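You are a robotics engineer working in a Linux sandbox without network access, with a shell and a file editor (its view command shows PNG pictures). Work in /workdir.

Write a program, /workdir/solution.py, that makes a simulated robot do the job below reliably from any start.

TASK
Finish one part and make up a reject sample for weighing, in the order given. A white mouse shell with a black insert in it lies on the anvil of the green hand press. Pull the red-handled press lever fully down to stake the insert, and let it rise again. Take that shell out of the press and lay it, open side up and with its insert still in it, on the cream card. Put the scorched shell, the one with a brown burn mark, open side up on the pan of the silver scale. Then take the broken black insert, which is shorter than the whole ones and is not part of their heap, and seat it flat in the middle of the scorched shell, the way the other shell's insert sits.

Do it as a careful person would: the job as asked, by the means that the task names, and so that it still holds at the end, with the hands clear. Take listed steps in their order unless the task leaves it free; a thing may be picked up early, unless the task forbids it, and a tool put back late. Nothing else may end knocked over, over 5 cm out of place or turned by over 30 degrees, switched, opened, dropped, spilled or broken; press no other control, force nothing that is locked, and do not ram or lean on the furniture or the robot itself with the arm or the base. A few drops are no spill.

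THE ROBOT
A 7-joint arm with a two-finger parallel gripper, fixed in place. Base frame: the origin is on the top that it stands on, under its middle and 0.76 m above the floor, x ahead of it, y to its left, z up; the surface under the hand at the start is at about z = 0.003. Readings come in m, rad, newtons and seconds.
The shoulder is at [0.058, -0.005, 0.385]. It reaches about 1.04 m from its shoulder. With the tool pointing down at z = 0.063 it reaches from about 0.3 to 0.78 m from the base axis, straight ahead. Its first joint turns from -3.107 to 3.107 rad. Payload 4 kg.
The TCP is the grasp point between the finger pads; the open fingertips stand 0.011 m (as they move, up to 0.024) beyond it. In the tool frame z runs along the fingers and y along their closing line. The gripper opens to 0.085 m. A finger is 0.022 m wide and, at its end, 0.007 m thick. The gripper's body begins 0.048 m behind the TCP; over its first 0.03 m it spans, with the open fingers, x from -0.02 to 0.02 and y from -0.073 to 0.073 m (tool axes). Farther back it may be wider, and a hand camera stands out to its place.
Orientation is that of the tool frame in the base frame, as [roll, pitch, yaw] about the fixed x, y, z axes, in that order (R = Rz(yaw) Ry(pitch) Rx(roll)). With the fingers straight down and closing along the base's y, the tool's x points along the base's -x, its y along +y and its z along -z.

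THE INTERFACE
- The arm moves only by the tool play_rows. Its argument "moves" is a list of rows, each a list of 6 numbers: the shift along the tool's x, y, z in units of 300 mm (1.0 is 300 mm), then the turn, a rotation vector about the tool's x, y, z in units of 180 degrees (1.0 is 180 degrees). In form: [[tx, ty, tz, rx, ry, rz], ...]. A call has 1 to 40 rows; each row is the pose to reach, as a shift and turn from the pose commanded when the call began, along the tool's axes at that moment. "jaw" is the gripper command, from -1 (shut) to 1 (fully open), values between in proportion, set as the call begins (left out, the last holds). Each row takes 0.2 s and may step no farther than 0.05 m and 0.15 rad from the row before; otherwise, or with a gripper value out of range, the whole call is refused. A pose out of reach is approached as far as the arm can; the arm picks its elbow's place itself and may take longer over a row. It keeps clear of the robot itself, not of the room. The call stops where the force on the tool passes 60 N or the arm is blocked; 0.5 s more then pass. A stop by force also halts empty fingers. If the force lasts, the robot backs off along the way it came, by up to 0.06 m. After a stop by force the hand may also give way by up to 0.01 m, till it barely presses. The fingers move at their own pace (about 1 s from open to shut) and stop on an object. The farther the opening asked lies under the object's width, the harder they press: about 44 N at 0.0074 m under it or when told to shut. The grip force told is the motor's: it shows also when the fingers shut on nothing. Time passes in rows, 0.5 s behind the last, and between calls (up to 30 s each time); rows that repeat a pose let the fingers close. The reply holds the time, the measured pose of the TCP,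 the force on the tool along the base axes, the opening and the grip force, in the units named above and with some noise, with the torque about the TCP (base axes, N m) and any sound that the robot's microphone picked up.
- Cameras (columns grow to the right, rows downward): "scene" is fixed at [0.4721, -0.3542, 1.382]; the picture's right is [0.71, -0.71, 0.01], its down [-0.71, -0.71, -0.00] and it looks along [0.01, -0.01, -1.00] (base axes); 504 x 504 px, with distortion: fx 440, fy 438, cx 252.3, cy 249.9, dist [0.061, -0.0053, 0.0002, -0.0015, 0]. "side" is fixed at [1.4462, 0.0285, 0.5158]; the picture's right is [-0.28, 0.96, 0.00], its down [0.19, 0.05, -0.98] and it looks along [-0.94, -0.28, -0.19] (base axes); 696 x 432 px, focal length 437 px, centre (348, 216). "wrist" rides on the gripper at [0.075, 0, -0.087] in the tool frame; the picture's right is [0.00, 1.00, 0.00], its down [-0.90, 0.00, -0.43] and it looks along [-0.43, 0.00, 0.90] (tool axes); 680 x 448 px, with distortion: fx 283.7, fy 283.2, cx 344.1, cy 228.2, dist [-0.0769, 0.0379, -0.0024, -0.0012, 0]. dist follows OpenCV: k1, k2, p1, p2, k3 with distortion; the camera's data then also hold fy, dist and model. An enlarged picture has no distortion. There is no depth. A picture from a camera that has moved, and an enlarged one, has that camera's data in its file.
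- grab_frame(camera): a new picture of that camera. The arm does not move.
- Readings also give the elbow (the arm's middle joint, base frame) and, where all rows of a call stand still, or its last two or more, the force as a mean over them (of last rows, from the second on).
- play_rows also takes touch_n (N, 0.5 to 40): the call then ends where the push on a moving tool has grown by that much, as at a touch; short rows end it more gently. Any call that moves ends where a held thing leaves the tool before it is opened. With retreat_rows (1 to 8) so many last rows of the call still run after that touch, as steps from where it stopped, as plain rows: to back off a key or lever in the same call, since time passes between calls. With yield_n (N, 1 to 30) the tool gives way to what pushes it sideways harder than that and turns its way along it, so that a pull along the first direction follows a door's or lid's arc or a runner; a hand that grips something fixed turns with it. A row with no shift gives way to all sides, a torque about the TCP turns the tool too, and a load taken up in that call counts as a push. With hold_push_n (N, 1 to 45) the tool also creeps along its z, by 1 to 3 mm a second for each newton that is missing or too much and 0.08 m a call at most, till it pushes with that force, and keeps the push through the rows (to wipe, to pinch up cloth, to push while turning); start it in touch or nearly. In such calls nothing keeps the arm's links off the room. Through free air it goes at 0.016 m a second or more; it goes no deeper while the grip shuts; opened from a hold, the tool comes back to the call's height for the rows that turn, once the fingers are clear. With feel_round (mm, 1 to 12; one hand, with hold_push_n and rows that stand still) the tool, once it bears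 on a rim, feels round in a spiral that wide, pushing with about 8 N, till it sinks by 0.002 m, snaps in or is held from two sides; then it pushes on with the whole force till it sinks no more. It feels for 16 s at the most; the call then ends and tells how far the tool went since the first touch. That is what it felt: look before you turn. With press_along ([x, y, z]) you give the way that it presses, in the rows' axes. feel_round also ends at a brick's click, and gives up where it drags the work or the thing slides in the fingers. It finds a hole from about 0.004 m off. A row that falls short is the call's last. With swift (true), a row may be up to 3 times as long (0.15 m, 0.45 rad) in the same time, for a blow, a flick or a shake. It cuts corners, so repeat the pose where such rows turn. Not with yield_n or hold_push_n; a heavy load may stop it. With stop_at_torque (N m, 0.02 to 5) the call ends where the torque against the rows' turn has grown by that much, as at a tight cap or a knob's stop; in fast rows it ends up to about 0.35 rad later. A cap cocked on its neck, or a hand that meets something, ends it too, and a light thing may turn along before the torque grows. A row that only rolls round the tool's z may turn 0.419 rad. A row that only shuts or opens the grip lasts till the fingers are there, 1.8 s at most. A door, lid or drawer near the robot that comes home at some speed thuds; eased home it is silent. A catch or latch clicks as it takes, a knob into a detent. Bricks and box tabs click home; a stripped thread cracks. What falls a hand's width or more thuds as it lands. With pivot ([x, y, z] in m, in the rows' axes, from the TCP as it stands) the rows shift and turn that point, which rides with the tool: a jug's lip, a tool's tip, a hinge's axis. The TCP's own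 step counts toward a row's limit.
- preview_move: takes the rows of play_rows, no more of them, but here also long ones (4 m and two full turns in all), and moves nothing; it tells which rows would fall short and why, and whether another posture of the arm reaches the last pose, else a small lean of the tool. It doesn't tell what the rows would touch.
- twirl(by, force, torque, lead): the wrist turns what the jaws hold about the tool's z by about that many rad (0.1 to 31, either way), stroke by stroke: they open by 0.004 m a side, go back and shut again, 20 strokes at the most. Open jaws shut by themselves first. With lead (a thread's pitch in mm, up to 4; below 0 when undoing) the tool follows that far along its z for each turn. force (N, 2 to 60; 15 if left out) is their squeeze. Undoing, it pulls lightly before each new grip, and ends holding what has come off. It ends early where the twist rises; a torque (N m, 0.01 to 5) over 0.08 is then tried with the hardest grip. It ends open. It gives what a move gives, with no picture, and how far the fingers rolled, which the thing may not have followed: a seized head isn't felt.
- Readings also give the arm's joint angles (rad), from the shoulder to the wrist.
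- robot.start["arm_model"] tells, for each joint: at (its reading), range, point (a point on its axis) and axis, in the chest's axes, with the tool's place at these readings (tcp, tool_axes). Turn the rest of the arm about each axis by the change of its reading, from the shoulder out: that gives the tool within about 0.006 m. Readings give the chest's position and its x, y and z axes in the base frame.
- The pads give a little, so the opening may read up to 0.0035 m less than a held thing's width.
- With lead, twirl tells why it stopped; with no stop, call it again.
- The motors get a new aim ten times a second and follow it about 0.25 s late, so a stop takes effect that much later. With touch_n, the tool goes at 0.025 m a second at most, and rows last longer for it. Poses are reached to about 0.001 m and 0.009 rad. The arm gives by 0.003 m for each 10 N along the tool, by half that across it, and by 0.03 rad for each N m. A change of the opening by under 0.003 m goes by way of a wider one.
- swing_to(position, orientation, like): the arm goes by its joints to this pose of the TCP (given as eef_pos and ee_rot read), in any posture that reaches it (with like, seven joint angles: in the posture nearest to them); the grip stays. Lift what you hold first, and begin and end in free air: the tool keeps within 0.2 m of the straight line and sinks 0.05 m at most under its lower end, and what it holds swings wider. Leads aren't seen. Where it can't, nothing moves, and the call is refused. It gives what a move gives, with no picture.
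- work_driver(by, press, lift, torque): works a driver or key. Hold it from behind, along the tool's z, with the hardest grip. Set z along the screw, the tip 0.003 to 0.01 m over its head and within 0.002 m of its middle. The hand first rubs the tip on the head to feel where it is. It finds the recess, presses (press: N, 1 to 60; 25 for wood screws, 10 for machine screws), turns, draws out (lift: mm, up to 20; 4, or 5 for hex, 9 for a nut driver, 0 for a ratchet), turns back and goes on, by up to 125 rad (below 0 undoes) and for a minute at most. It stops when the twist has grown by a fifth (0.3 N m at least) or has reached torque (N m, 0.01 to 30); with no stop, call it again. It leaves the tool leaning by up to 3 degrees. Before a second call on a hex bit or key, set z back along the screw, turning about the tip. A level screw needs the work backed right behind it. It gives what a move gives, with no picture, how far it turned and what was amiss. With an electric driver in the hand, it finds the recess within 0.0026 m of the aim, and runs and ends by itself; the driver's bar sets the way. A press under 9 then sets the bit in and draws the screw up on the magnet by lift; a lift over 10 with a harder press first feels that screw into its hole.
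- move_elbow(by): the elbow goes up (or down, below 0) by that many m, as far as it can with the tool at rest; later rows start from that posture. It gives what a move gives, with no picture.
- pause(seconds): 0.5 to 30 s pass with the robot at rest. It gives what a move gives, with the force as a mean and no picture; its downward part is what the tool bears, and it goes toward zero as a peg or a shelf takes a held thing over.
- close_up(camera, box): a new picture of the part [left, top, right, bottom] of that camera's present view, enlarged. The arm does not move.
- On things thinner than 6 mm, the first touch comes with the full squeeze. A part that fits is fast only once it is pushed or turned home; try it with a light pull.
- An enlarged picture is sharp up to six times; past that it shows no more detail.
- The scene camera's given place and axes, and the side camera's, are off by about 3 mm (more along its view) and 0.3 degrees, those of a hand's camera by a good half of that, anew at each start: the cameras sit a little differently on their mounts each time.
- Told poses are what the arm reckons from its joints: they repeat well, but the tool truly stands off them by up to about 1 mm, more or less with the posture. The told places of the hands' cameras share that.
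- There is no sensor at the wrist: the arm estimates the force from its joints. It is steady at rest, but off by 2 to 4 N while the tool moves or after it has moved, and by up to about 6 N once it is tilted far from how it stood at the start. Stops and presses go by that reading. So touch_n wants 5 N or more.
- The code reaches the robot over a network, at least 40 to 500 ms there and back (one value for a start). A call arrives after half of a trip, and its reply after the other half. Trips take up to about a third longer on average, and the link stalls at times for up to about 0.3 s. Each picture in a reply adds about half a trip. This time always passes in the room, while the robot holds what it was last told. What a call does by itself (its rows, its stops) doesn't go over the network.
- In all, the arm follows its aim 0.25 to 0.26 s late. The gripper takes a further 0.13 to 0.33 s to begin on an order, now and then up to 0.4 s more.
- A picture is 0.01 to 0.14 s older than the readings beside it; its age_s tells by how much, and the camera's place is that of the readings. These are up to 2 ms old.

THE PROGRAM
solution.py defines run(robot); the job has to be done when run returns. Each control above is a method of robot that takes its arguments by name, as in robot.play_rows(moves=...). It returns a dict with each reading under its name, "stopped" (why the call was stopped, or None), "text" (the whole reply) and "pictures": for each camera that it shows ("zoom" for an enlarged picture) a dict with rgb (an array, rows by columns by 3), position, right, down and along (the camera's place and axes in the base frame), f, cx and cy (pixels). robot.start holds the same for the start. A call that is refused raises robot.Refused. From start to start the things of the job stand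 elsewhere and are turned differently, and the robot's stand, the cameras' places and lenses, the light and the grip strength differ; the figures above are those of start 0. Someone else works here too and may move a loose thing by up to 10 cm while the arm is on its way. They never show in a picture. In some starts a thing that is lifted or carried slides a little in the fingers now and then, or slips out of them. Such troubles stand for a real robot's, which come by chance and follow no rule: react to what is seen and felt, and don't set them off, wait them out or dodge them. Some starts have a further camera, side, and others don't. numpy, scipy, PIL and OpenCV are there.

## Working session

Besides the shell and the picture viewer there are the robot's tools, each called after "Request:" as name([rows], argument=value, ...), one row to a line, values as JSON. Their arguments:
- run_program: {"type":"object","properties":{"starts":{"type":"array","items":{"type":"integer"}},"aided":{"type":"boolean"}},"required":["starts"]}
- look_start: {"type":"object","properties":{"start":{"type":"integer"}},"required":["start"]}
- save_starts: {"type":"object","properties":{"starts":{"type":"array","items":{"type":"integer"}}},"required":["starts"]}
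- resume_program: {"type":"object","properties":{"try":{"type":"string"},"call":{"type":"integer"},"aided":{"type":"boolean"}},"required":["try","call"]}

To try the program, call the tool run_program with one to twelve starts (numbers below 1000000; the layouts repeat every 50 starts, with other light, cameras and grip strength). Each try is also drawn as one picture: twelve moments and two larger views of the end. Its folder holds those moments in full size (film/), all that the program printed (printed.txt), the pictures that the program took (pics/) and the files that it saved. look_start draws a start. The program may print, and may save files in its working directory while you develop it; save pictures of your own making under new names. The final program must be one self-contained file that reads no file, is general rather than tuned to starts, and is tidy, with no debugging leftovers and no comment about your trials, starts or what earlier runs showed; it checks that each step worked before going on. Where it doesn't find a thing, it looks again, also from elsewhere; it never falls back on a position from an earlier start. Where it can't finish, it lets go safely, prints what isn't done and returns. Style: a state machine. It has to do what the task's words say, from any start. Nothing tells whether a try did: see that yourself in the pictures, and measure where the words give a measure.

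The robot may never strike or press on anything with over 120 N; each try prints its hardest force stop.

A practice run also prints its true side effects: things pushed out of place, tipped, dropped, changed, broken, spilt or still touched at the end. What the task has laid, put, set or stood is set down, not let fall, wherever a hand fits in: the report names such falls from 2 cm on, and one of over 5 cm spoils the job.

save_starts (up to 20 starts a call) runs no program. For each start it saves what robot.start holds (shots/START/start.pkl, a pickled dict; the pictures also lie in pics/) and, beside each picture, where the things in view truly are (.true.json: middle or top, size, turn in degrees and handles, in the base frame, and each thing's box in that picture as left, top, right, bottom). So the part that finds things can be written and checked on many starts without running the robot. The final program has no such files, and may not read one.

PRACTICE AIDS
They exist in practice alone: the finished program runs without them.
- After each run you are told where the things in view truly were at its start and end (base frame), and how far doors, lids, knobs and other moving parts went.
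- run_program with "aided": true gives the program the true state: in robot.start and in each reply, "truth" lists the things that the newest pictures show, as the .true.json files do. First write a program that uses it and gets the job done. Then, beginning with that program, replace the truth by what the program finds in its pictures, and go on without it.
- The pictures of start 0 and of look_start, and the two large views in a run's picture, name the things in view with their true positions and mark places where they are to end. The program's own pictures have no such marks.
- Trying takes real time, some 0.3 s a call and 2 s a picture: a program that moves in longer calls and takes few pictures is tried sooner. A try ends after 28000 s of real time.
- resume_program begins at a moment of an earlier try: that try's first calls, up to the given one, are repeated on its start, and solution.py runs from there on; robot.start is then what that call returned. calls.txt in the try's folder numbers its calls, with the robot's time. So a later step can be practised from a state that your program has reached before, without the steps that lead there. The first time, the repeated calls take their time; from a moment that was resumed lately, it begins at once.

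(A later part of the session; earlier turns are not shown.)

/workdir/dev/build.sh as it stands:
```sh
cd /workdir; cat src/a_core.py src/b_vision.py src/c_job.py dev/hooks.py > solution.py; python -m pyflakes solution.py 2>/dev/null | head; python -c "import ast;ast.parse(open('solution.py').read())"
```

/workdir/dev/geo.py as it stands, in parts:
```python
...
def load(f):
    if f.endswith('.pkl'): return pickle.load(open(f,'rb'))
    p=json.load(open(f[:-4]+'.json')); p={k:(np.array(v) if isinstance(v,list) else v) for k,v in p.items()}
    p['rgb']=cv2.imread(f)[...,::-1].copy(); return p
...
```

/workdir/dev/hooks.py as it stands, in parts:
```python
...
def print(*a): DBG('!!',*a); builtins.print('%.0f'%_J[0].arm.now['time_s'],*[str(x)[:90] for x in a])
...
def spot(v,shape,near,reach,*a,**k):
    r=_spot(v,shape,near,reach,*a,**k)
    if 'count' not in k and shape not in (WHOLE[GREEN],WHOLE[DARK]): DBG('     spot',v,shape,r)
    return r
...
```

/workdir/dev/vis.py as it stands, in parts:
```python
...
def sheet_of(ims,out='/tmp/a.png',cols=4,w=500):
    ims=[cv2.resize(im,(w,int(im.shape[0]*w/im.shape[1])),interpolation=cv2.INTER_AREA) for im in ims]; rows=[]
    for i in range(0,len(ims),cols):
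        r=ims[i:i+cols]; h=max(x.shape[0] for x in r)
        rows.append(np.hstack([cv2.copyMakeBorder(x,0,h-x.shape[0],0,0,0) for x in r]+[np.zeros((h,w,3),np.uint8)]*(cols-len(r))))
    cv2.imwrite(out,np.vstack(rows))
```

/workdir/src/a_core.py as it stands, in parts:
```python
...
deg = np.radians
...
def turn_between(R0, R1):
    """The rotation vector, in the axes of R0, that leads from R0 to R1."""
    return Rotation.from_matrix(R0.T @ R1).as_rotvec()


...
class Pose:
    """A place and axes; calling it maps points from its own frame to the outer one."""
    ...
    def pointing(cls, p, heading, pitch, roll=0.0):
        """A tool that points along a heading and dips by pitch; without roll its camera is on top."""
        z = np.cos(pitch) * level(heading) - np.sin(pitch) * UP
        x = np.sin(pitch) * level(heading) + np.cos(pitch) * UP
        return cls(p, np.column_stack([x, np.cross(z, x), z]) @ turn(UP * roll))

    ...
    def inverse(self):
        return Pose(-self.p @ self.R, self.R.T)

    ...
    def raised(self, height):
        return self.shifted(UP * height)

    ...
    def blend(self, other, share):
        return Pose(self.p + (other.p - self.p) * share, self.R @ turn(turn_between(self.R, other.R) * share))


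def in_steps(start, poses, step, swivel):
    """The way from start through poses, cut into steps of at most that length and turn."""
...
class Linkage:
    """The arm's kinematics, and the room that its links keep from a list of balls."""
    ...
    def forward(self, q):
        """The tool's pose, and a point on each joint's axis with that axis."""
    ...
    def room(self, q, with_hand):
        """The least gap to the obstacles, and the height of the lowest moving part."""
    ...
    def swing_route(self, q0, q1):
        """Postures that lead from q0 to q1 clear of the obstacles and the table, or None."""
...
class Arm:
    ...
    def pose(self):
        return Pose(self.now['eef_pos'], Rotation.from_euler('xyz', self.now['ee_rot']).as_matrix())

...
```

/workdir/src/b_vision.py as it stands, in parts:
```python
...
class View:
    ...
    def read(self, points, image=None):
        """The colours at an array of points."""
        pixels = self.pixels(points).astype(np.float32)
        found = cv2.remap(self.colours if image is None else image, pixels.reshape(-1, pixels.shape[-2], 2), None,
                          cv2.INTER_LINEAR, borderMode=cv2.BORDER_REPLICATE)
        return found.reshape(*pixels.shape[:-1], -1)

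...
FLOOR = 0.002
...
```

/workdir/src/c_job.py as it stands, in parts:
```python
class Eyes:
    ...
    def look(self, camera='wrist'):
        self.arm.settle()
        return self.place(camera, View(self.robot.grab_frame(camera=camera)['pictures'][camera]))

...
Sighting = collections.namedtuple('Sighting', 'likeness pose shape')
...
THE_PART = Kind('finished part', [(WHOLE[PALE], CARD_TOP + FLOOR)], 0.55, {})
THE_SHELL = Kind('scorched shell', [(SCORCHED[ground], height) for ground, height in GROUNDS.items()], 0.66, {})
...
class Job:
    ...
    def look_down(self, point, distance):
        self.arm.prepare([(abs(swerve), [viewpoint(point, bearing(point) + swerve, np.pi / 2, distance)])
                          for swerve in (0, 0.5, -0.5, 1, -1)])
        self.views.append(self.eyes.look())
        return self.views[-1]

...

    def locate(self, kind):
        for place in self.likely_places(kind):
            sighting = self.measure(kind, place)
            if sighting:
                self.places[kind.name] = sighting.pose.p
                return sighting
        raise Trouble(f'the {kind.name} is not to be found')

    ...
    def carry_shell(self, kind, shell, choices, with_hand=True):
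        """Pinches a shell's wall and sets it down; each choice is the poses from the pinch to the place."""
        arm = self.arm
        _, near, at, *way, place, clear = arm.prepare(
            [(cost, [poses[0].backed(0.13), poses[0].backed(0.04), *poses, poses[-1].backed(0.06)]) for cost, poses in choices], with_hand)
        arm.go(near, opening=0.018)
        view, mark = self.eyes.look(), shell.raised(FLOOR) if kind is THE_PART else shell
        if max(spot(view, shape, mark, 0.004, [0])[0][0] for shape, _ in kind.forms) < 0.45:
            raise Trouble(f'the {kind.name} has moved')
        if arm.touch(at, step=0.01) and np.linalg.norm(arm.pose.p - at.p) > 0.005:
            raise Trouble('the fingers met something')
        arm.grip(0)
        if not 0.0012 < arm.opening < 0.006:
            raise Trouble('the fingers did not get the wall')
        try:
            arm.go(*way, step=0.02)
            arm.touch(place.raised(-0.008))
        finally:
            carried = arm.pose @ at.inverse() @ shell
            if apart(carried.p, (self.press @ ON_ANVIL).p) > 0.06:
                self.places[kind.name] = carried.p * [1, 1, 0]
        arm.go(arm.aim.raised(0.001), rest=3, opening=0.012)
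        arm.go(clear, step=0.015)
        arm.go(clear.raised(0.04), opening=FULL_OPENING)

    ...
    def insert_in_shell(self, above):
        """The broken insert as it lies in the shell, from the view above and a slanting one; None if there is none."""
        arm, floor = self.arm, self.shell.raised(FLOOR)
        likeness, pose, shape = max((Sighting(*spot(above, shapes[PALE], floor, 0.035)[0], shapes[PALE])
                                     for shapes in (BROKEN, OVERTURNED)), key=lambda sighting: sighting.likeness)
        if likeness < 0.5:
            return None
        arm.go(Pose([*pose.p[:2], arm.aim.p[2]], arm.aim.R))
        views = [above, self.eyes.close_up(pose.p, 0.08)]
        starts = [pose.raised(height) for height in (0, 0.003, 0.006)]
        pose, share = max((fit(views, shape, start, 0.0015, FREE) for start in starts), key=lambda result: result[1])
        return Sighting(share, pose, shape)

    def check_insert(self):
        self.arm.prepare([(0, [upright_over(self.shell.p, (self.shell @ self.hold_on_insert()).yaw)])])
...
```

View /workdir/runs/018_start0/film.png

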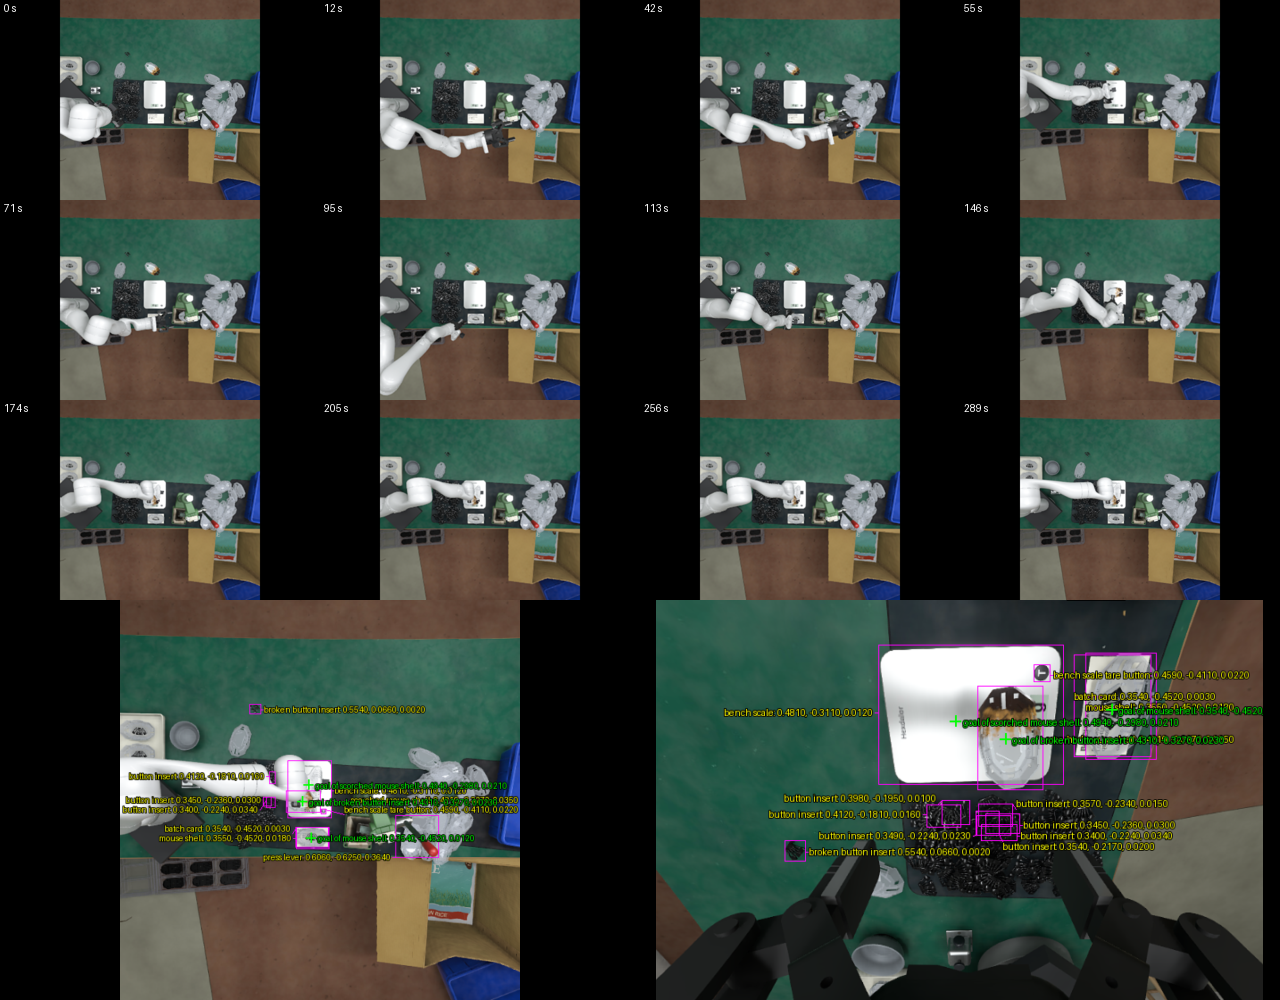

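```bash
cd /workdir; cat > dev/show.py <<'E'
import sys,pickle,cv2,numpy as np
exec(open('/workdir/dev/vis.py').read())
run=glob.glob('/workdir/runs/'+sys.argv[1]+'*')[0]
ims=[]
for n in sys.argv[2].split(','):
    d=pickle.load(open(f'{run}/v{int(n):03d}.pkl','rb')); im=cv2.imdecode(d['jpg'],1); cv2.putText(im,n,(4,24),0,0.9,(0,255,255),2); ims.append(im)
sheet_of(ims,cols=int(sys.argv[3]) if len(sys.argv)>3 else min(4,len(ims)),w=int(sys.argv[4]) if len(sys.argv)>4 else 400)
E
python3 dev/show.py 018_start0 20,21,22,23,24,25 3 450; grep -n "swing_to" runs/018_start0/calls.txt | cut -c1-250 | sed -n 10,22p
```

```text
53:53 106.0 s swing_to
62:62 119.9 s swing_to
67:67 130.2 s swing_to
78:78 152.5 s swing_to
83:83 160.5 s swing_to
84:84 164.3 s swing_to
95:95 176.7 s swing_to
106:106 188.8 s swing_to
117:117 201.0 s swing_to
128:128 213.2 s swing_to
139:139 225.6 s swing_to
150:150 238.0 s swing_to
161:161 250.3 s swing_to
```

View /tmp/a.png

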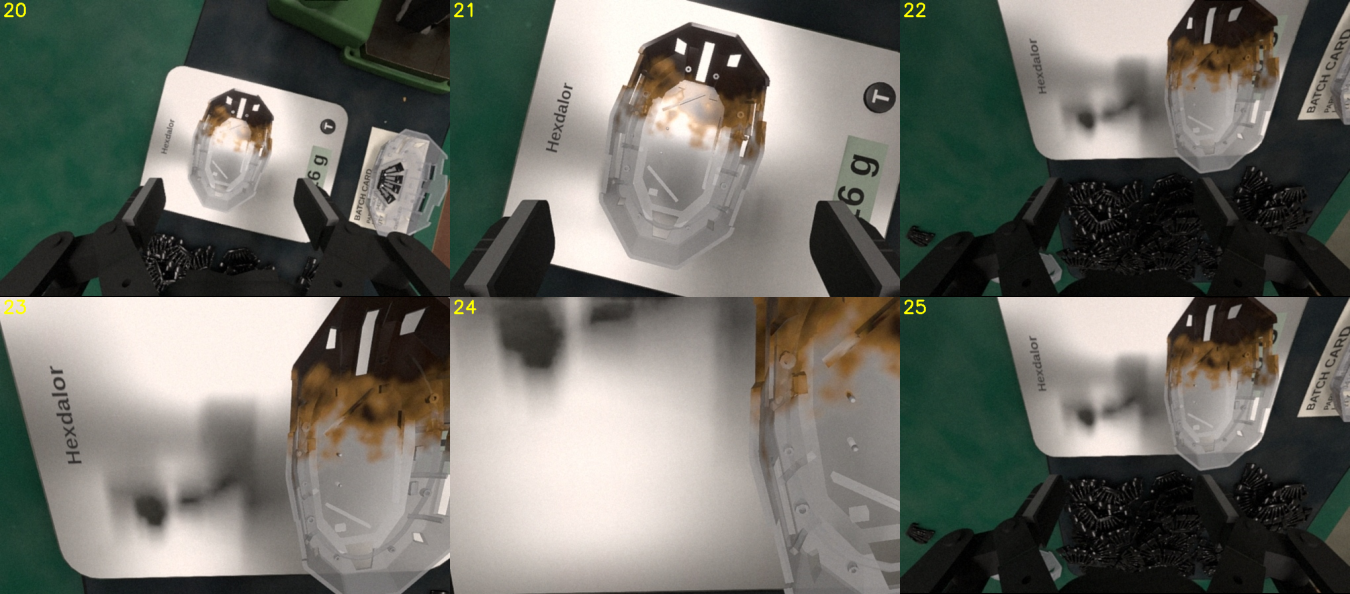

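```bash
cd /workdir; sed -n 76,90p runs/018_start0/calls.txt; ls runs/018_start0/film; cat > /tmp/t.py <<'E'
exec(open('/workdir/dev/vis.py').read())
st=pickle.load(open('/workdir/shots/0/start.pkl','rb')); L=Linkage(st)
q0=np.array([-0.22, 0.78, 0.58, 2.15, -1.97, 0.44, 1.93]); q1=np.array([-0.51, 0.8, 0.1, 1.84, -0.15, 0.51, -0.11])
r=L.swing_route(q0,q1); print(np.round(r,2))
for a,b in zip([q0]+r,r):
    for q in np.linspace(a,b,8):
        t=L.forward(q)[0]; print(np.round(t.p*1000), np.round(t([[0,.045,.011],[0,-.045,.011]])*1000).tolist(), round(L.room(q,True)[1],3))
E
python3 /tmp/t.py
```

```text
76 146.4 s play_rows
77 148.2 s play_rows
78 152.5 s swing_to
79 153.7 s pause
80 153.8 s grab_frame
81 155.8 s pause
82 156.0 s close_up
83 160.5 s swing_to
84 164.3 s swing_to
85 165.5 s pause
86 165.7 s grab_frame
87 167.0 s pause
88 167.2 s close_up
89 168.7 s play_rows
90 169.9 s pause
00_0s.png
01_12s.png
02_42s.png
03_55s.png
04_71s.png
05_95s.png
06_113s.png
07_146s.png
08_174s.png
09_205s.png
10_256s.png
11_289s.png
[[-0.36  0.49  0.34  2.12 -1.06  0.48  0.91]
 [-0.51  0.8   0.1   1.84 -0.15  0.51 -0.11]]
[ 470. -284.  123.] [[451.0, -325.0, 113.0], [497.0, -248.0, 113.0]] 0.105
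[ 476. -267.  133.] [[457.0, -307.0, 120.0], [504.0, -230.0, 125.0]] 0.112
[ 480. -251.  143.] [[461.0, -290.0, 128.0], [508.0, -214.0, 139.0]] 0.12
[ 482. -237.  155.] [[462.0, -275.0, 138.0], [511.0, -200.0, 153.0]] 0.13
[ 482. -224.  168.] [[462.0, -261.0, 148.0], [511.0, -188.0, 167.0]] 0.14
[ 480. -214.  180.] [[460.0, -250.0, 159.0], [510.0, -178.0, 180.0]] 0.152
[ 477. -206.  193.] [[456.0, -241.0, 171.0], [507.0, -170.0, 194.0]] 0.163
[ 472. -200.  206.] [[451.0, -234.0, 184.0], [502.0, -165.0, 207.0]] 0.176
[ 472. -200.  206.] [[451.0, -234.0, 184.0], [502.0, -165.0, 207.0]] 0.176
[ 468. -201.  188.] [[444.0, -235.0, 167.0], [498.0, -166.0, 188.0]] 0.159
[ 462. -204.  171.] [[437.0, -237.0, 151.0], [493.0, -170.0, 170.0]] 0.144
[ 457. -209.  154.] [[430.0, -242.0, 136.0], [488.0, -175.0, 151.0]] 0.129
[ 452. -216.  138.] [[423.0, -248.0, 122.0], [484.0, -182.0, 134.0]] 0.114
[ 447. -224.  123.] [[417.0, -256.0, 108.0], [479.0, -192.0, 116.0]] 0.101
[ 443. -234.  108.] [[412.0, -266.0, 95.0], [476.0, -203.0, 99.0]] 0.088
[ 441. -246.   93.] [[408.0, -276.0, 82.0], [474.0, -215.0, 82.0]] 0.075
```

```bash
cd /workdir; cat src/a_core.py src/b_vision.py > solution.py; cat >> solution.py <<'E'
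def run(robot):
    r=robot.pause(seconds=0.5)
    print(r['eef_pos'],r['ee_rot'])
    P=Pose(r['eef_pos'], Rotation.from_euler('xyz', r['ee_rot']).as_matrix())
    goal=Pose.pointing([.4421,-.2459,.094],deg(-46.5),np.pi/2)
    ims=[]
    def snap():
        ims.append(robot.grab_frame(camera='wrist')['pictures']['wrist']['rgb'][::2,::2,::-1])
    snap()
    robot.pause(seconds=10); snap()
    aim=P
    for tgt in [P.raised(.04),P.raised(.08),P.raised(.08).blend(goal,.33),P.raised(.08).blend(goal,.66),goal,goal]:
        way=in_steps(aim,[tgt],.02,.08); back=aim.inverse()
        r=robot.play_rows(moves=[[*(back(p.p)/.3).tolist(),*(turn_between(aim.R,p.R)/np.pi).tolist()] for p in way]); aim=tgt
        print(r['eef_pos'],r['stopped'],r['force']); snap()
    cv2.imwrite('diag.png',np.vstack([np.hstack(ims[:4]),np.hstack(ims[4:])]))
E
```

```text
(no output)
```

Request:
resume_program(try="018_start0", call=82)

```text
start 0: the program ran to its end; ended at 178 s after 16 calls; force stops 0; side effects: none; picture: runs/019_start0/film.png
truly, at the start (base frame, m): press lever middle [0.606, -0.625, 0.364], turned to -0.0 degrees (shut 0.0, open 110.0); mouse shell middle [0.537, -0.595, 0.129], turned -49.0 degrees; batch card middle [0.354, -0.452, 0.003], turned -45.0 degrees; scorched mouse shell middle [0.609, -0.157, 0.014], turned -81.0 degrees; bench scale pan top [0.494, -0.298, 0.021], turned -45.0 degrees; broken button insert middle [0.554, 0.066, 0.002], turned -88.0 degrees; mouse shell seat top [0.609, -0.157, 0.002], turned -81.0 degrees
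truly, at the end (base frame, m): press lever middle [0.606, -0.625, 0.364], turned to -0.0 degrees (shut 0.0, open 110.0); mouse shell middle [0.355, -0.452, 0.018], turned -46.0 degrees; batch card middle [0.354, -0.452, 0.003], turned -45.0 degrees; scorched mouse shell middle [0.431, -0.327, 0.035], turned -37.0 degrees; bench scale pan top [0.494, -0.298, 0.021], turned -45.0 degrees; broken button insert middle [0.554, 0.066, 0.002], turned -88.0 degrees; mouse shell seat top [0.431, -0.327, 0.023], turned -37.0 degrees; button insert middle [0.412, -0.181, 0.016], turned -156.0 degrees; button insert middle [0.398, -0.195, 0.01], turned 80.0 degrees; bench scale middle [0.481, -0.311, 0.012], turned -45.0 degrees; button insert middle [0.435, -0.169, 0.011], turned 46.0 degrees; button insert middle [0.371, -0.238, 0.005], turned -114.0 degrees; button insert middle [0.345, -0.236, 0.03], turned -126.0 degrees; button insert middle [0.357, -0.234, 0.015], turned -115.0 degrees; button insert middle [0.354, -0.217, 0.02], turned -11.0 degrees; button insert middle [0.34, -0.224, 0.034], turned -145.0 degrees
truly, parts that move: press lever turns from 0 (shut) to 110 (open) degrees: -0 at the start, -0 to 105.1 on the way, -0 at the end; press ram slides from 0 (shut) to 31 (open) mm: 0 at the start, 0 to 29.2 on the way, 0 at the end; bench scale tare button slides from 0 (shut) to 2 (open) mm: -0 at the start, -0 to -0 on the way, -0 at the end
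[0.4687, -0.2836, 0.1235] [-3.138, -0.442, -0.548]
[0.4687, -0.283, 0.164] None [0.4, 0.2, 0.9]
[0.468, -0.2831, 0.2035] None [0.5, 0.4, 0.5]
[0.459, -0.2709, 0.1671] None [0.7, 1.3, 1.0]
[0.451, -0.2584, 0.1318] None [0.4, 0.4, 0.3]
[0.4413, -0.2457, 0.0939] None [0.4, 0.1, 1.7]
[0.4414, -0.2456, 0.0939] None [0.5, -0.2, 1.4]
```

View /workdir/runs/019_start0/diag.png

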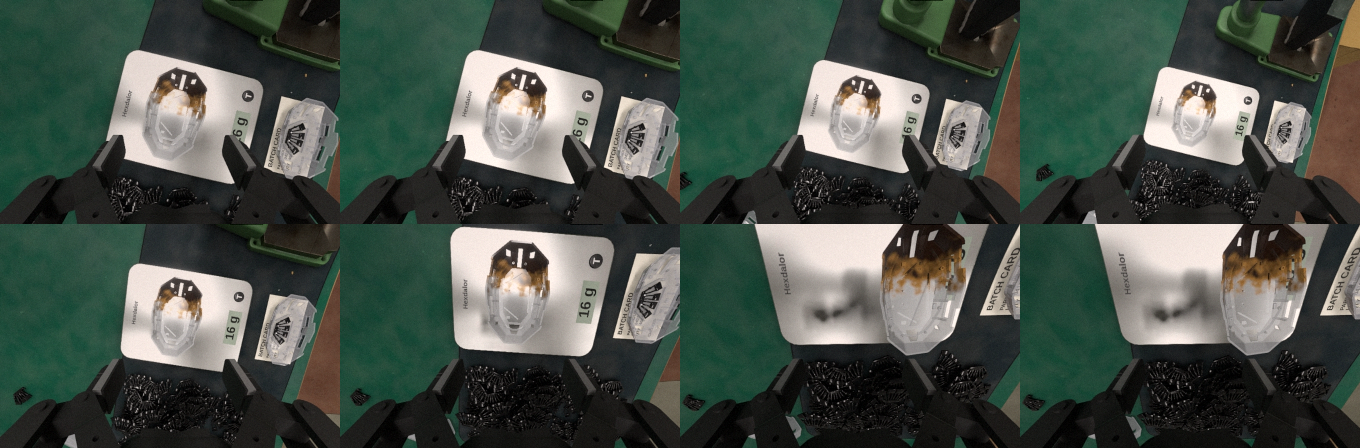

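```bash
cd /workdir; python3 - <<'E'
import re
s=open('src/c_job.py').read()
s=s.replace('''    def locate(self, kind):
''','''    def still_there(self, kind, pose):
        """Whether a look from where the hand is shows the thing at that pose."""
        self.views.append(self.eyes.look())
        return max(spot(self.views[-1], shape, pose, 0.004, [0])[0][0] for shape, _ in kind.forms) > 0.45

    def locate(self, kind):
''')
s=s.replace('''        view, mark = self.eyes.look(), shell.raised(FLOOR) if kind is THE_PART else shell
        if max(spot(view, shape, mark, 0.004, [0])[0][0] for shape, _ in kind.forms) < 0.45:
''','''        if not self.still_there(kind, shell.raised(FLOOR) if kind is THE_PART else shell):
''')
s=s.replace('''        return Sighting(share, pose, shape)

    def check_insert''','''        return Sighting(share, pose, shape) if share > 0.4 else None

    def check_insert''')
s=s.replace('''        self.views.append(self.eyes.look())
        inside = self''','''        if not self.still_there(THE_SHELL, self.shell):
            return self.check_shell
        inside = self''')
open('src/c_job.py','w').write(s)
E
sh dev/build.sh
```

```text
(no output)
```

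Request:
run_program(starts=[0,1,2])

```text
start 0: the program ran to its end; ended at 292 s after 156 calls; force stops 0; side effects: none; picture: runs/020_start0/film.png
truly, at the start (base frame, m): press lever middle [0.606, -0.625, 0.364], turned to -0.0 degrees (shut 0.0, open 110.0); mouse shell middle [0.537, -0.595, 0.129], turned -49.0 degrees; batch card middle [0.354, -0.452, 0.003], turned -45.0 degrees; scorched mouse shell middle [0.609, -0.157, 0.014], turned -81.0 degrees; bench scale pan top [0.494, -0.298, 0.021], turned -45.0 degrees; broken button insert middle [0.554, 0.066, 0.002], turned -88.0 degrees; mouse shell seat top [0.609, -0.157, 0.002], turned -81.0 degrees
truly, at the end (base frame, m): press lever middle [0.606, -0.625, 0.364], turned to -0.0 degrees (shut 0.0, open 110.0); mouse shell middle [0.355, -0.453, 0.018], turned -46.0 degrees; batch card middle [0.354, -0.452, 0.003], turned -45.0 degrees; scorched mouse shell middle [0.493, -0.3, 0.035], turned -46.0 degrees; bench scale pan top [0.494, -0.298, 0.021], turned -45.0 degrees; broken button insert middle [0.488, -0.295, 0.025], turned -45.0 degrees; mouse shell seat top [0.493, -0.3, 0.023], turned -46.0 degrees; bench scale middle [0.481, -0.311, 0.012], turned -45.0 degrees; bench scale tare button middle [0.459, -0.411, 0.022], slid to -0.0 (shut 0.0, open 0.002); button insert middle [0.412, -0.181, 0.016], turned -156.0 degrees; button insert middle [0.345, -0.236, 0.03], turned -126.0 degrees; button insert middle [0.435, -0.169, 0.011], turned 46.0 degrees; button insert middle [0.398, -0.195, 0.01], turned 80.0 degrees; button insert middle [0.371, -0.238, 0.005], turned -114.0 degrees; button insert middle [0.34, -0.224, 0.034], turned -145.0 degrees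; button insert middle [0.357, -0.234, 0.015], turned -115.0 degrees
truly, parts that move: press lever turns from 0 (shut) to 110 (open) degrees: -0 at the start, -0 to 105.1 on the way, -0 at the end; press ram slides from 0 (shut) to 31 (open) mm: 0 at the start, 0 to 29.2 on the way, 0 at the end; bench scale tare button slides from 0 (shut) to 2 (open) mm: -0 at the start, -0 to -0 on the way, -0 at the end
292 Done.

start 1: the program ran to its end; ended at 354 s after 236 calls; force stops 0; side effects: none; picture: runs/020_start1/film.png
truly, at the start (base frame, m): press lever middle [0.606, -0.625, 0.364], turned to -0.0 degrees (shut 0.0, open 110.0); mouse shell middle [0.537, -0.595, 0.129], turned -49.0 degrees; batch card middle [0.354, -0.452, 0.003], turned -45.0 degrees; scorched mouse shell middle [0.619, -0.157, 0.014], turned 170.0 degrees; bench scale pan top [0.494, -0.298, 0.021], turned -45.0 degrees; broken button insert middle [0.581, -0.012, 0.002], turned 77.0 degrees; mouse shell seat top [0.619, -0.157, 0.002], turned 170.0 degrees
truly, at the end (base frame, m): press lever middle [0.606, -0.625, 0.364], turned to -0.0 degrees (shut 0.0, open 110.0); mouse shell middle [0.355, -0.453, 0.018], turned -45.0 degrees; batch card middle [0.354, -0.452, 0.003], turned -45.0 degrees; scorched mouse shell middle [0.495, -0.299, 0.035], turned 134.0 degrees; bench scale pan top [0.494, -0.298, 0.021], turned -45.0 degrees; broken button insert middle [0.5, -0.304, 0.025], turned 134.0 degrees; mouse shell seat top [0.495, -0.299, 0.023], turned 134.0 degrees; bench scale middle [0.481, -0.311, 0.012], turned -45.0 degrees; hand press middle [0.567, -0.554, 0.203], turned -45.0 degrees; bench scale tare button middle [0.459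, -0.411, 0.022], slid to -0.0 (shut 0.0, open 0.002); button insert middle [0.345, -0.236, 0.03], turned -126.0 degrees; press ram middle [0.544, -0.59, 0.274], slid to 0.0 (shut 0.0, open 0.031); button insert middle [0.34, -0.224, 0.034], turned -145.0 degrees; button insert middle [0.412, -0.181, 0.016], turned -156.0 degrees; button insert middle [0.435, -0.169, 0.011], turned 46.0 degrees; button insert middle [0.398, -0.195, 0.01], turned 80.0 degrees
truly, parts that move: press lever turns from 0 (shut) to 110 (open) degrees: -0 at the start, -0 to 105.1 on the way, -0 at the end; press ram slides from 0 (shut) to 31 (open) mm: 0 at the start, 0 to 29.2 on the way, 0 at the end; bench scale tare button slides from 0 (shut) to 2 (open) mm: -0 at the start, -0 to -0 on the way, -0 at the end
253 check_insert: the insert lies askew in the shell
265 check_insert: the insert lies askew in the shell
276 check_insert: the insert lies askew in the shell
288 check_insert: the insert lies askew in the shell
299 check_insert: the insert lies askew in the shell
311 check_insert: the insert lies askew in the shell
322 check_insert: the insert lies askew in the shell
334 check_insert: the insert lies askew in the shell
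345 check_insert: the insert lies askew in the shell
354 Not done: seating the broken insert

start 2: the program ran to its end; ended at 291 s after 155 calls; force stops 0; side effects: none; picture: runs/020_start2/film.png
truly, at the start (base frame, m): press lever middle [0.606, -0.625, 0.364], turned to -0.0 degrees (shut 0.0, open 110.0); mouse shell middle [0.537, -0.595, 0.129], turned -49.0 degrees; batch card middle [0.354, -0.452, 0.003], turned -45.0 degrees; scorched mouse shell middle [0.612, -0.132, 0.014], turned -63.0 degrees; bench scale pan top [0.494, -0.298, 0.021], turned -45.0 degrees; broken button insert middle [0.48, -0.092, 0.002], turned 130.0 degrees; mouse shell seat top [0.612, -0.132, 0.002], turned -63.0 degrees
truly, at the end (base frame, m): press lever middle [0.606, -0.625, 0.364], turned to -0.0 degrees (shut 0.0, open 110.0); mouse shell middle [0.355, -0.452, 0.018], turned -46.0 degrees; batch card middle [0.354, -0.452, 0.003], turned -45.0 degrees; scorched mouse shell middle [0.493, -0.3, 0.035], turned -45.0 degrees; bench scale pan top [0.494, -0.298, 0.021], turned -45.0 degrees; broken button insert middle [0.488, -0.296, 0.025], turned -45.0 degrees; mouse shell seat top [0.493, -0.3, 0.023], turned -45.0 degrees; bench scale middle [0.481, -0.311, 0.012], turned -45.0 degrees; bench scale tare button middle [0.459, -0.411, 0.022], slid to -0.0 (shut 0.0, open 0.002); button insert middle [0.412, -0.181, 0.016], turned -156.0 degrees; button insert middle [0.435, -0.169, 0.011], turned 46.0 degrees; button insert middle [0.345, -0.236, 0.03], turned -126.0 degrees; button insert middle [0.398, -0.195, 0.01], turned 80.0 degrees; button insert middle [0.371, -0.238, 0.005], turned -114.0 degrees; button insert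 middle [0.34, -0.224, 0.034], turned -145.0 degrees; button insert middle [0.357, -0.234, 0.015], turned -115.0 degrees
truly, parts that move: press lever turns from 0 (shut) to 110 (open) degrees: -0 at the start, -0 to 105.3 on the way, -0 at the end; press ram slides from 0 (shut) to 31 (open) mm: 0 at the start, 0 to 29.3 on the way, 0 at the end; bench scale tare button slides from 0 (shut) to 2 (open) mm: -0 at the start, -0 to -0 on the way, -0 at the end
291 Done.
```

```bash
cd /workdir; for s in 0 1 2; do echo START $s; awk '/== seat_insert/{f=1} f' runs/020_start$s/log.txt | grep -v "^ *[0-9]* *move 2" | cut -c1-170 | head -36; done
```

```text
START 0
 207 == seat_insert
 218      swing <552.5 134.2 73.0 y-88.0 t0.0> [0.37, 0.92, 0.18, 1.63, -0.26, 0.61, -1.59]
 219    fit [view36] BROKENg <555.0 59.3 0.0 y-88.0 t0.0> 0.002 -> [<554.2 59.3 0.0 y-88.0 t0.0> 0.993]
 221      move 1 <554.2 59.3 62.6 y-88.0 t0.0> at <554.2 59.2 63.3 y-87.9 t0.1> op 0.04 0 F [-0.7 0.9 0.5]  
 223      move 1 <554.2 59.3 30.6 y-88.0 t0.0> at <553.4 59.0 30.7 y-88.0 t0.1> op 0.04 0.1 F [-0.4 1.3 1.1]  
 225      move 1 <554.2 59.3 16.6 y-88.0 t0.0> at <554.2 59.2 22.4 y-88.0 t0.0> op 0.04 0.2 F [0.2 0.6 1.7] stopped in row 7: the force on the tool changed by 
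 226      move 1 <554.2 59.3 23.9 y-88.0 t0.0> at <554.3 58.9 23.5 y-88.0 t0.1> op 0.04 0.1 F [0.5 0.3 0.9]  
 227      spot view37 BROKENg [[0.8303 <554.3 58.0 0.0 y-88.0 t0.0>]]
 227    fit [view37] BROKENg <554.3 58.0 0.0 y-88.0 t0.0> 0.001 -> [<554.4 58.3 0.0 y-88.2 t0.0> 0.8768]
 227 vertical <-0.4 -0.0 23.4 y-0.0 t0.1> straddle <0.6 -0.2 23.4 y0.2 t0.1> 0.0234
 229      move 1 <554.2 59.2 23.8 y-88.0 t0.0> at <553.9 59.5 24.3 y-88.0 t0.1> op 0.0276 33.2 F [0.1 0 -0.1]  
 248      move 84 <493.0 -299.7 78.3 y-46.1 t0.0> at <493.0 -299.6 78.5 y-46.3 t0.1> op 0.0276 33.1 F [1.4 0.5 -0.3]  
 250      move 1 <493.0 -299.7 59.3 y-46.1 t0.0> at <493.3 -299.0 59.9 y-46.3 t0.2> op 0.0276 33.9 F [0 0.7 0.4]  
 251      spot view38 BROKENp [[0.7318 <493.2 -299.0 35.6 y-46.3 t0.2>]]
 251    fit [view38] BROKENp <493.2 -299.0 35.6 y-46.3 t0.2> 0.001 -> [<493.0 -298.9 35.6 y-46.6 t0.2> 0.8908]
 251 in hand <-0.2 -0.1 24.8 y0.4 t0.0>
 259      move 1 <493.7 -300.6 45.8 y-45.8 t0.0> at <493.8 -300.9 52.3 y-45.8 t0.2> op 0.0276 33.3 F [-1.1 0.9 1] stopped in row 4: the force on the tool changed by 
 259 probe [0.0, 0.0, 0.0] <0.2 -0.3 4.5 y0.0 t0.2> 0.0523
 270      move 1 <494.3 -301.2 45.8 y-45.8 t0.0> at <494.9 -301.2 52.4 y-45.8 t0.5> op 0.0276 33.4 F [0 0.1 1.5] stopped in row 4: the force on the tool changed by 
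 270 probe [0.9, 0.0, 0.0] <1.4 0.6 4.6 y-0.0 t0.5> 0.0524
 274      move 1 <493.1 -299.9 45.8 y-45.8 t0.0> at <493.4 -299.7 49.6 y-45.8 t0.2> op 0.0276 33.8 F [-1.4 1 0.6] stopped in row 6: the force on the tool changed by 
 274 probe [-0.9, 0.0, 0.0] <-0.9 0.3 1.8 y0.0 t0.2> 0.0496
 276      move 1 <493.4 -299.7 49.6 y-45.8 t0.2> at <492.8 -300.6 49.6 y-45.8 t0.2> op 0.0332 0.1 F [-1.3 1 -0.7]  
 278      move 1 <493.2 -300.0 94.6 y-45.8 t0.2> at <493.1 -299.6 94.7 y-45.8 t0.2> op 0.0332 0 F [-0.5 0.2 -1.2]  
 280      move 1 <493.2 -299.9 94.6 y-45.8 t0.2> at <492.8 -300.0 94.3 y-45.8 t0.2> op 0.0853 0.1 F [0 0.8 -0.6]  
 280 == check_insert
 281      swing <441.0 -245.6 94.0 y-46.1 t0.0> [-0.62, 0.8, -0.07, 1.84, 0.11, 0.5, -0.33]
 283      spot view39 SCORCHEDg [[0.4165 <488.7 -299.6 21.0 y-46.1 t0.0>]]
 283      spot view39 SCORCHEDd [[0.3743 <488.7 -299.6 21.0 y-46.1 t0.0>]]
 283      spot view39 SCORCHEDp [[0.5617 <492.9 -303.9 21.0 y-46.1 t0.0>]]
 284      spot view40 BROKENp [[0.8167 <492.0 -300.6 23.0 y-46.1 t0.0>]]
 284      spot view40 OVERTURNEDp [[0.6351 <485.8 -292.2 23.0 y-61.1 t0.0>]]
 286      move 1 <492.0 -300.6 94.2 y-46.3 t0.2> at <492.8 -300.6 93.4 y-46.3 t0.1> op 0.0853 0 F [-1.4 0.2 0]  
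 287    fit [view40 view41] BROKENp <492.0 -300.6 23.0 y-46.1 t0.0> 0.0015 -> [<492.9 -300.9 23.0 y-45.3 t3.1> 0.9384]
 287    fit [view40 view41] BROKENp <492.0 -300.6 26.0 y-46.1 t0.0> 0.0015 -> [<492.9 -300.9 23.0 y-45.5 t0.7> 0.9472]
 287    fit [view40 view41] BROKENp <492.0 -300.6 29.0 y-46.1 t0.0> 0.0015 -> [<492.9 -300.9 23.1 y-45.3 t0.5> 0.9507]
START 1
 196 == seat_insert
 208      swing <601.1 67.1 73.0 y-103.8 t0.0> [0.23, 0.96, 0.19, 1.49, -0.23, 0.7, -1.76]
 209    fit [view35] BROKENg <583.3 -5.8 0.0 y76.2 t0.0> 0.002 -> [<582.8 -5.9 0.0 y76.2 t0.0> 1]
 211      move 1 <582.8 -5.9 62.6 y-103.8 t0.0> at <582.3 -5.4 62.1 y-103.8 t0.4> op 0.0405 0.1 F [0.8 -0.2 -1.6]  
 213      move 1 <582.8 -5.9 30.6 y-103.8 t0.0> at <583.1 -5.6 30.5 y-103.8 t0.1> op 0.0405 0.1 F [0.2 0.1 -0.1]  
 215      move 1 <582.8 -5.9 16.6 y-103.8 t0.0> at <582.9 -5.8 22.5 y-103.8 t0.1> op 0.0405 0.1 F [-0.2 -0.2 1.1] stopped in row 7: the force on the tool changed by 
 216      move 1 <582.8 -5.9 24.0 y-103.8 t0.0> at <582.9 -5.6 23.9 y-103.8 t0.1> op 0.0405 0.1 F [-0.2 0 0.8]  
 217      spot view36 BROKENg [[0.8588 <582.8 -5.9 0.0 y76.2 t0.0>]]
 217    fit [view36] BROKENg <582.8 -5.9 0.0 y76.2 t0.0> 0.001 -> [<582.8 -6.0 0.0 y75.8 t0.0> 0.9296]
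 217 vertical <0.2 0.1 24.0 y-180.0 t0.1> straddle <0.4 0.0 24.0 y-179.6 t0.1> 0.024
 219      move 1 <582.8 -5.8 24.0 y-103.8 t0.0> at <582.5 -5.3 24.2 y-103.7 t0.2> op 0.0275 33.4 F [0.9 0.9 0.3]  
 235      move 71 <495.0 -299.3 78.2 y-46.1 t0.0> at <495.2 -299.1 77.2 y-46.2 t0.2> op 0.0275 33.5 F [0.8 0.7 -0.8]  
 236      move 1 <495.0 -299.3 59.2 y-46.1 t0.0> at <494.7 -299.5 59.0 y-46.2 t0.2> op 0.0275 33.7 F [0.9 -0.4 -0.2]  
 237      spot view37 BROKENp [[0.7082 <494.8 -299.5 34.8 y133.8 t0.2>]]
 237    fit [view37] BROKENp <494.8 -299.5 34.8 y133.8 t0.2> 0.001 -> [<494.7 -299.2 34.8 y132.4 t0.2> 0.9261]
 237 in hand <-0.3 -0.2 24.5 y-178.5 t0.0>
 241      move 1 <495.1 -299.7 45.5 y-44.6 t0.0> at <495.1 -299.7 50.9 y-44.8 t0.2> op 0.0275 34 F [-0.1 1.6 -0.8] stopped in row 6: the force on the tool changed by 
 241 probe [0.0, 0.0, 0.0] <-0.1 -0.0 3.4 y-0.2 t0.2> 0.0509
 243      move 1 <495.1 -299.7 50.9 y-44.8 t0.2> at <495.1 -299.7 50.9 y-44.8 t0.2> op 0.0323 0 F [-1.1 1.7 -0.7]  
 244      move 1 <495.1 -299.7 95.9 y-44.8 t0.2> at <495.3 -299.5 95.8 y-44.8 t0.2> op 0.0323 0 F [-0.6 0.9 -0.7]  
 247      move 1 <495.2 -299.6 95.9 y-44.8 t0.2> at <495.3 -299.6 95.9 y-44.5 t0.2> op 0.0847 0 F [0.3 0.5 -1.4]  
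 247 == check_insert
 248      swing <442.9 -245.2 94.0 y-46.1 t0.0> [-0.64, 0.8, -0.09, 1.83, 0.13, 0.52, -0.34]
 250      spot view38 SCORCHEDg [[0.483 <497.0 -301.4 21.0 y133.9 t0.0>]]
 250      spot view38 SCORCHEDd [[0.3775 <494.9 -303.5 21.0 y133.9 t0.0>]]
 250      spot view38 SCORCHEDp [[0.732 <497.0 -301.4 21.0 y133.9 t0.0>]]
 251      spot view39 BROKENp [[0.6411 <495.0 -299.3 23.0 y133.9 t0.0>]]
 251      spot view39 OVERTURNEDp [[0.6429 <495.0 -299.3 23.0 y133.9 t0.0>]]
 252      move 1 <495.0 -299.3 94.7 y-46.0 t0.1> at <495.2 -299.4 94.0 y-46.1 t0.3> op 0.0847 0.1 F [1.1 0.5 0.5]  
 253    fit [view39 view40] OVERTURNEDp <495.0 -299.3 23.0 y133.9 t0.0> 0.0015 -> [<495.3 -299.5 22.7 y134.1 t2.8> 0.6989]
 253    fit [view39 view40] OVERTURNEDp <495.0 -299.3 26.0 y133.9 t0.0> 0.0015 -> [<495.3 -299.5 22.5 y134.2 t1.9> 0.6972]
 253    fit [view39 view40] OVERTURNEDp <495.0 -299.3 29.0 y133.9 t0.0> 0.0015 -> [<495.3 -299.4 22.6 y134.2 t1.6> 0.7042]
 253 inside 0.7042 False <-0.3 -0.2 -0.4 y0.3 t1.6>
 253 !! check_insert: the insert lies askew in the shell
 253 == stand_clear
 256      move 1 <495.0 -299.3 94.5 y-46.0 t0.2> at <495.2 -299.4 94.0 y-46.1 t0.1> op 0.0847 0.1 F [1.2 0.5 -0.6]  
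START 2
 207 == seat_insert
 217      swing <524.5 -144.4 73.0 y130.1 t0.0> [-0.58, 0.94, -0.44, 1.7, 0.61, 0.63, 2.07]
 218    fit [view35] BROKENg <476.2 -87.0 0.0 y130.1 t0.0> 0.002 -> [<475.9 -87.7 0.0 y130.0 t0.0> 0.9894]
 220      move 1 <475.9 -87.7 62.6 y130.0 t0.0> at <475.4 -87.7 62.7 y130.1 t0.3> op 0.0405 0.1 F [0.2 -0.5 -1.4]  
 221      move 1 <475.9 -87.7 30.6 y130.0 t0.0> at <475.5 -87.6 30.7 y130.2 t0.3> op 0.0405 0 F [0.6 0.4 -0.3]  
 223      move 1 <475.9 -87.7 16.6 y130.0 t0.0> at <475.8 -87.0 22.3 y130.2 t0.3> op 0.0405 0 F [0 0.6 0.7] stopped in row 7: the force on the tool changed by 
 224      move 1 <475.9 -87.7 23.8 y130.0 t0.0> at <475.6 -88.7 23.8 y130.1 t0.5> op 0.0405 0 F [0.4 0.3 -0.4]  
 226      spot view36 BROKENg [[0.6665 <475.9 -87.7 0.0 y130.0 t0.0>]]
 226    fit [view36] BROKENg <475.9 -87.7 0.0 y130.0 t0.0> 0.001 -> [<475.4 -87.1 0.0 y130.2 t0.0> 0.8345]
 226 vertical <0.6 0.8 23.9 y0.1 t0.4> straddle <1.4 0.9 23.9 y-0.1 t0.4> 0.0239
 228      move 1 <475.8 -88.0 23.8 y130.1 t0.1> at <475.9 -88.7 24.0 y130.2 t0.4> op 0.0275 21.9 F [0.3 0.3 -0.4]  
 243      move 64 <493.6 -300.9 78.0 y-45.6 t0.0> at <493.7 -301.1 77.8 y-45.7 t0.2> op 0.0275 21.7 F [-0.4 -1.1 -1.1]  
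 244      move 1 <493.6 -300.9 59.0 y-45.6 t0.0> at <493.5 -300.5 58.7 y-45.6 t0.2> op 0.0275 21.7 F [-0.2 0.7 0]  
 245      spot view37 BROKENp [[0.6889 <494.3 -301.4 34.7 y-45.6 t0.2>]]
 245    fit [view37] BROKENp <494.3 -301.4 34.7 y-45.6 t0.2> 0.001 -> [<494.2 -300.7 34.7 y-45.6 t0.2> 0.9085]
 245 in hand <0.7 -0.3 24.5 y-0.0 t0.0>
 256      move 1 <493.5 -301.2 45.5 y-45.6 t0.0> at <493.9 -301.1 52.1 y-45.6 t0.2> op 0.0275 22.4 F [-1.3 1.4 1.2] stopped in row 5: the force on the tool changed by 
 256 probe [0.0, 0.0, 0.0] <0.2 0.3 4.6 y0.0 t0.2> 0.0521
 266      move 1 <494.1 -301.8 45.5 y-45.6 t0.0> at <494.8 -302.1 52.0 y-45.6 t0.5> op 0.0275 22.4 F [0.3 -1 -0.3] stopped in row 5: the force on the tool changed by 
 266 probe [0.9, 0.0, 0.0] <1.8 0.4 4.5 y0.0 t0.5> 0.052
 274      move 1 <492.8 -300.5 45.5 y-45.6 t0.0> at <492.5 -300.3 49.7 y-45.6 t0.2> op 0.0275 22.3 F [-0.3 -0.3 0.7] stopped in row 6: the force on the tool changed by 
 274 probe [-0.9, 0.0, 0.0] <-1.4 -0.1 2.2 y0.0 t0.2> 0.0497
 275      move 1 <492.5 -300.3 49.7 y-45.6 t0.2> at <492.5 -300.3 49.7 y-45.6 t0.2> op 0.0325 0 F [-0.2 -0.4 -0.8]  
 277      move 1 <492.5 -300.3 94.7 y-45.6 t0.2> at <492.4 -300.4 94.8 y-45.6 t0.2> op 0.0325 0.1 F [-0.2 -0.3 -1]  
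 280      move 1 <492.5 -300.3 94.7 y-45.6 t0.2> at <492.4 -300.5 94.4 y-45.6 t0.3> op 0.0853 0 F [0 -0.1 -0.8]  
 280 == check_insert
 281      swing <441.1 -247.3 94.0 y-45.6 t0.0> [-0.51, 0.8, 0.1, 1.84, -0.15, 0.52, -0.09]
 282      spot view38 SCORCHEDg [[0.3882 <489.4 -300.8 21.0 y-45.6 t0.0>]]
 282      spot view38 SCORCHEDd [[0.3388 <489.4 -300.8 21.0 y-45.6 t0.0>]]
 282      spot view38 SCORCHEDp [[0.5326 <491.5 -303.0 21.0 y-45.6 t0.0>]]
 284      spot view39 BROKENp [[0.8315 <493.6 -300.9 23.0 y-45.6 t0.0>]]
 284      spot view39 OVERTURNEDp [[0.6254 <486.4 -291.6 23.0 y-60.6 t0.0>]]
 285      move 1 <493.6 -300.9 94.5 y-45.6 t0.1> at <493.6 -301.3 93.2 y-45.7 t0.4> op 0.0853 0.1 F [0.4 0.6 -0.7]  
 287    fit [view39 view40] BROKENp <493.6 -300.9 23.0 y-45.6 t0.0> 0.0015 -> [<493.3 -300.8 22.9 y-45.0 t1.8> 0.9525]
 287    fit [view39 view40] BROKENp <493.6 -300.9 26.0 y-45.6 t0.0> 0.0015 -> [<493.4 -300.8 23.0 y-45.4 t1.0> 0.9577]
 287    fit [view39 view40] BROKENp <493.6 -300.9 29.0 y-45.6 t0.0> 0.0015 -> [<493.3 -300.8 23.0 y-45.3 t0.5> 0.956]
```

```bash
cd /workdir; python3 dev/show.py 020_start1 38,39,40 3 500; cp /tmp/a.png /tmp/b.png; python3 dev/show.py 020_start0 39,40,41 3 500; python3 -c "
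import cv2,numpy as np
a,b=cv2.imread('/tmp/b.png'),cv2.imread('/tmp/a.png'); cv2.imwrite('/tmp/a.png',np.vstack([a,b]))"
```

```text
(no output)
```

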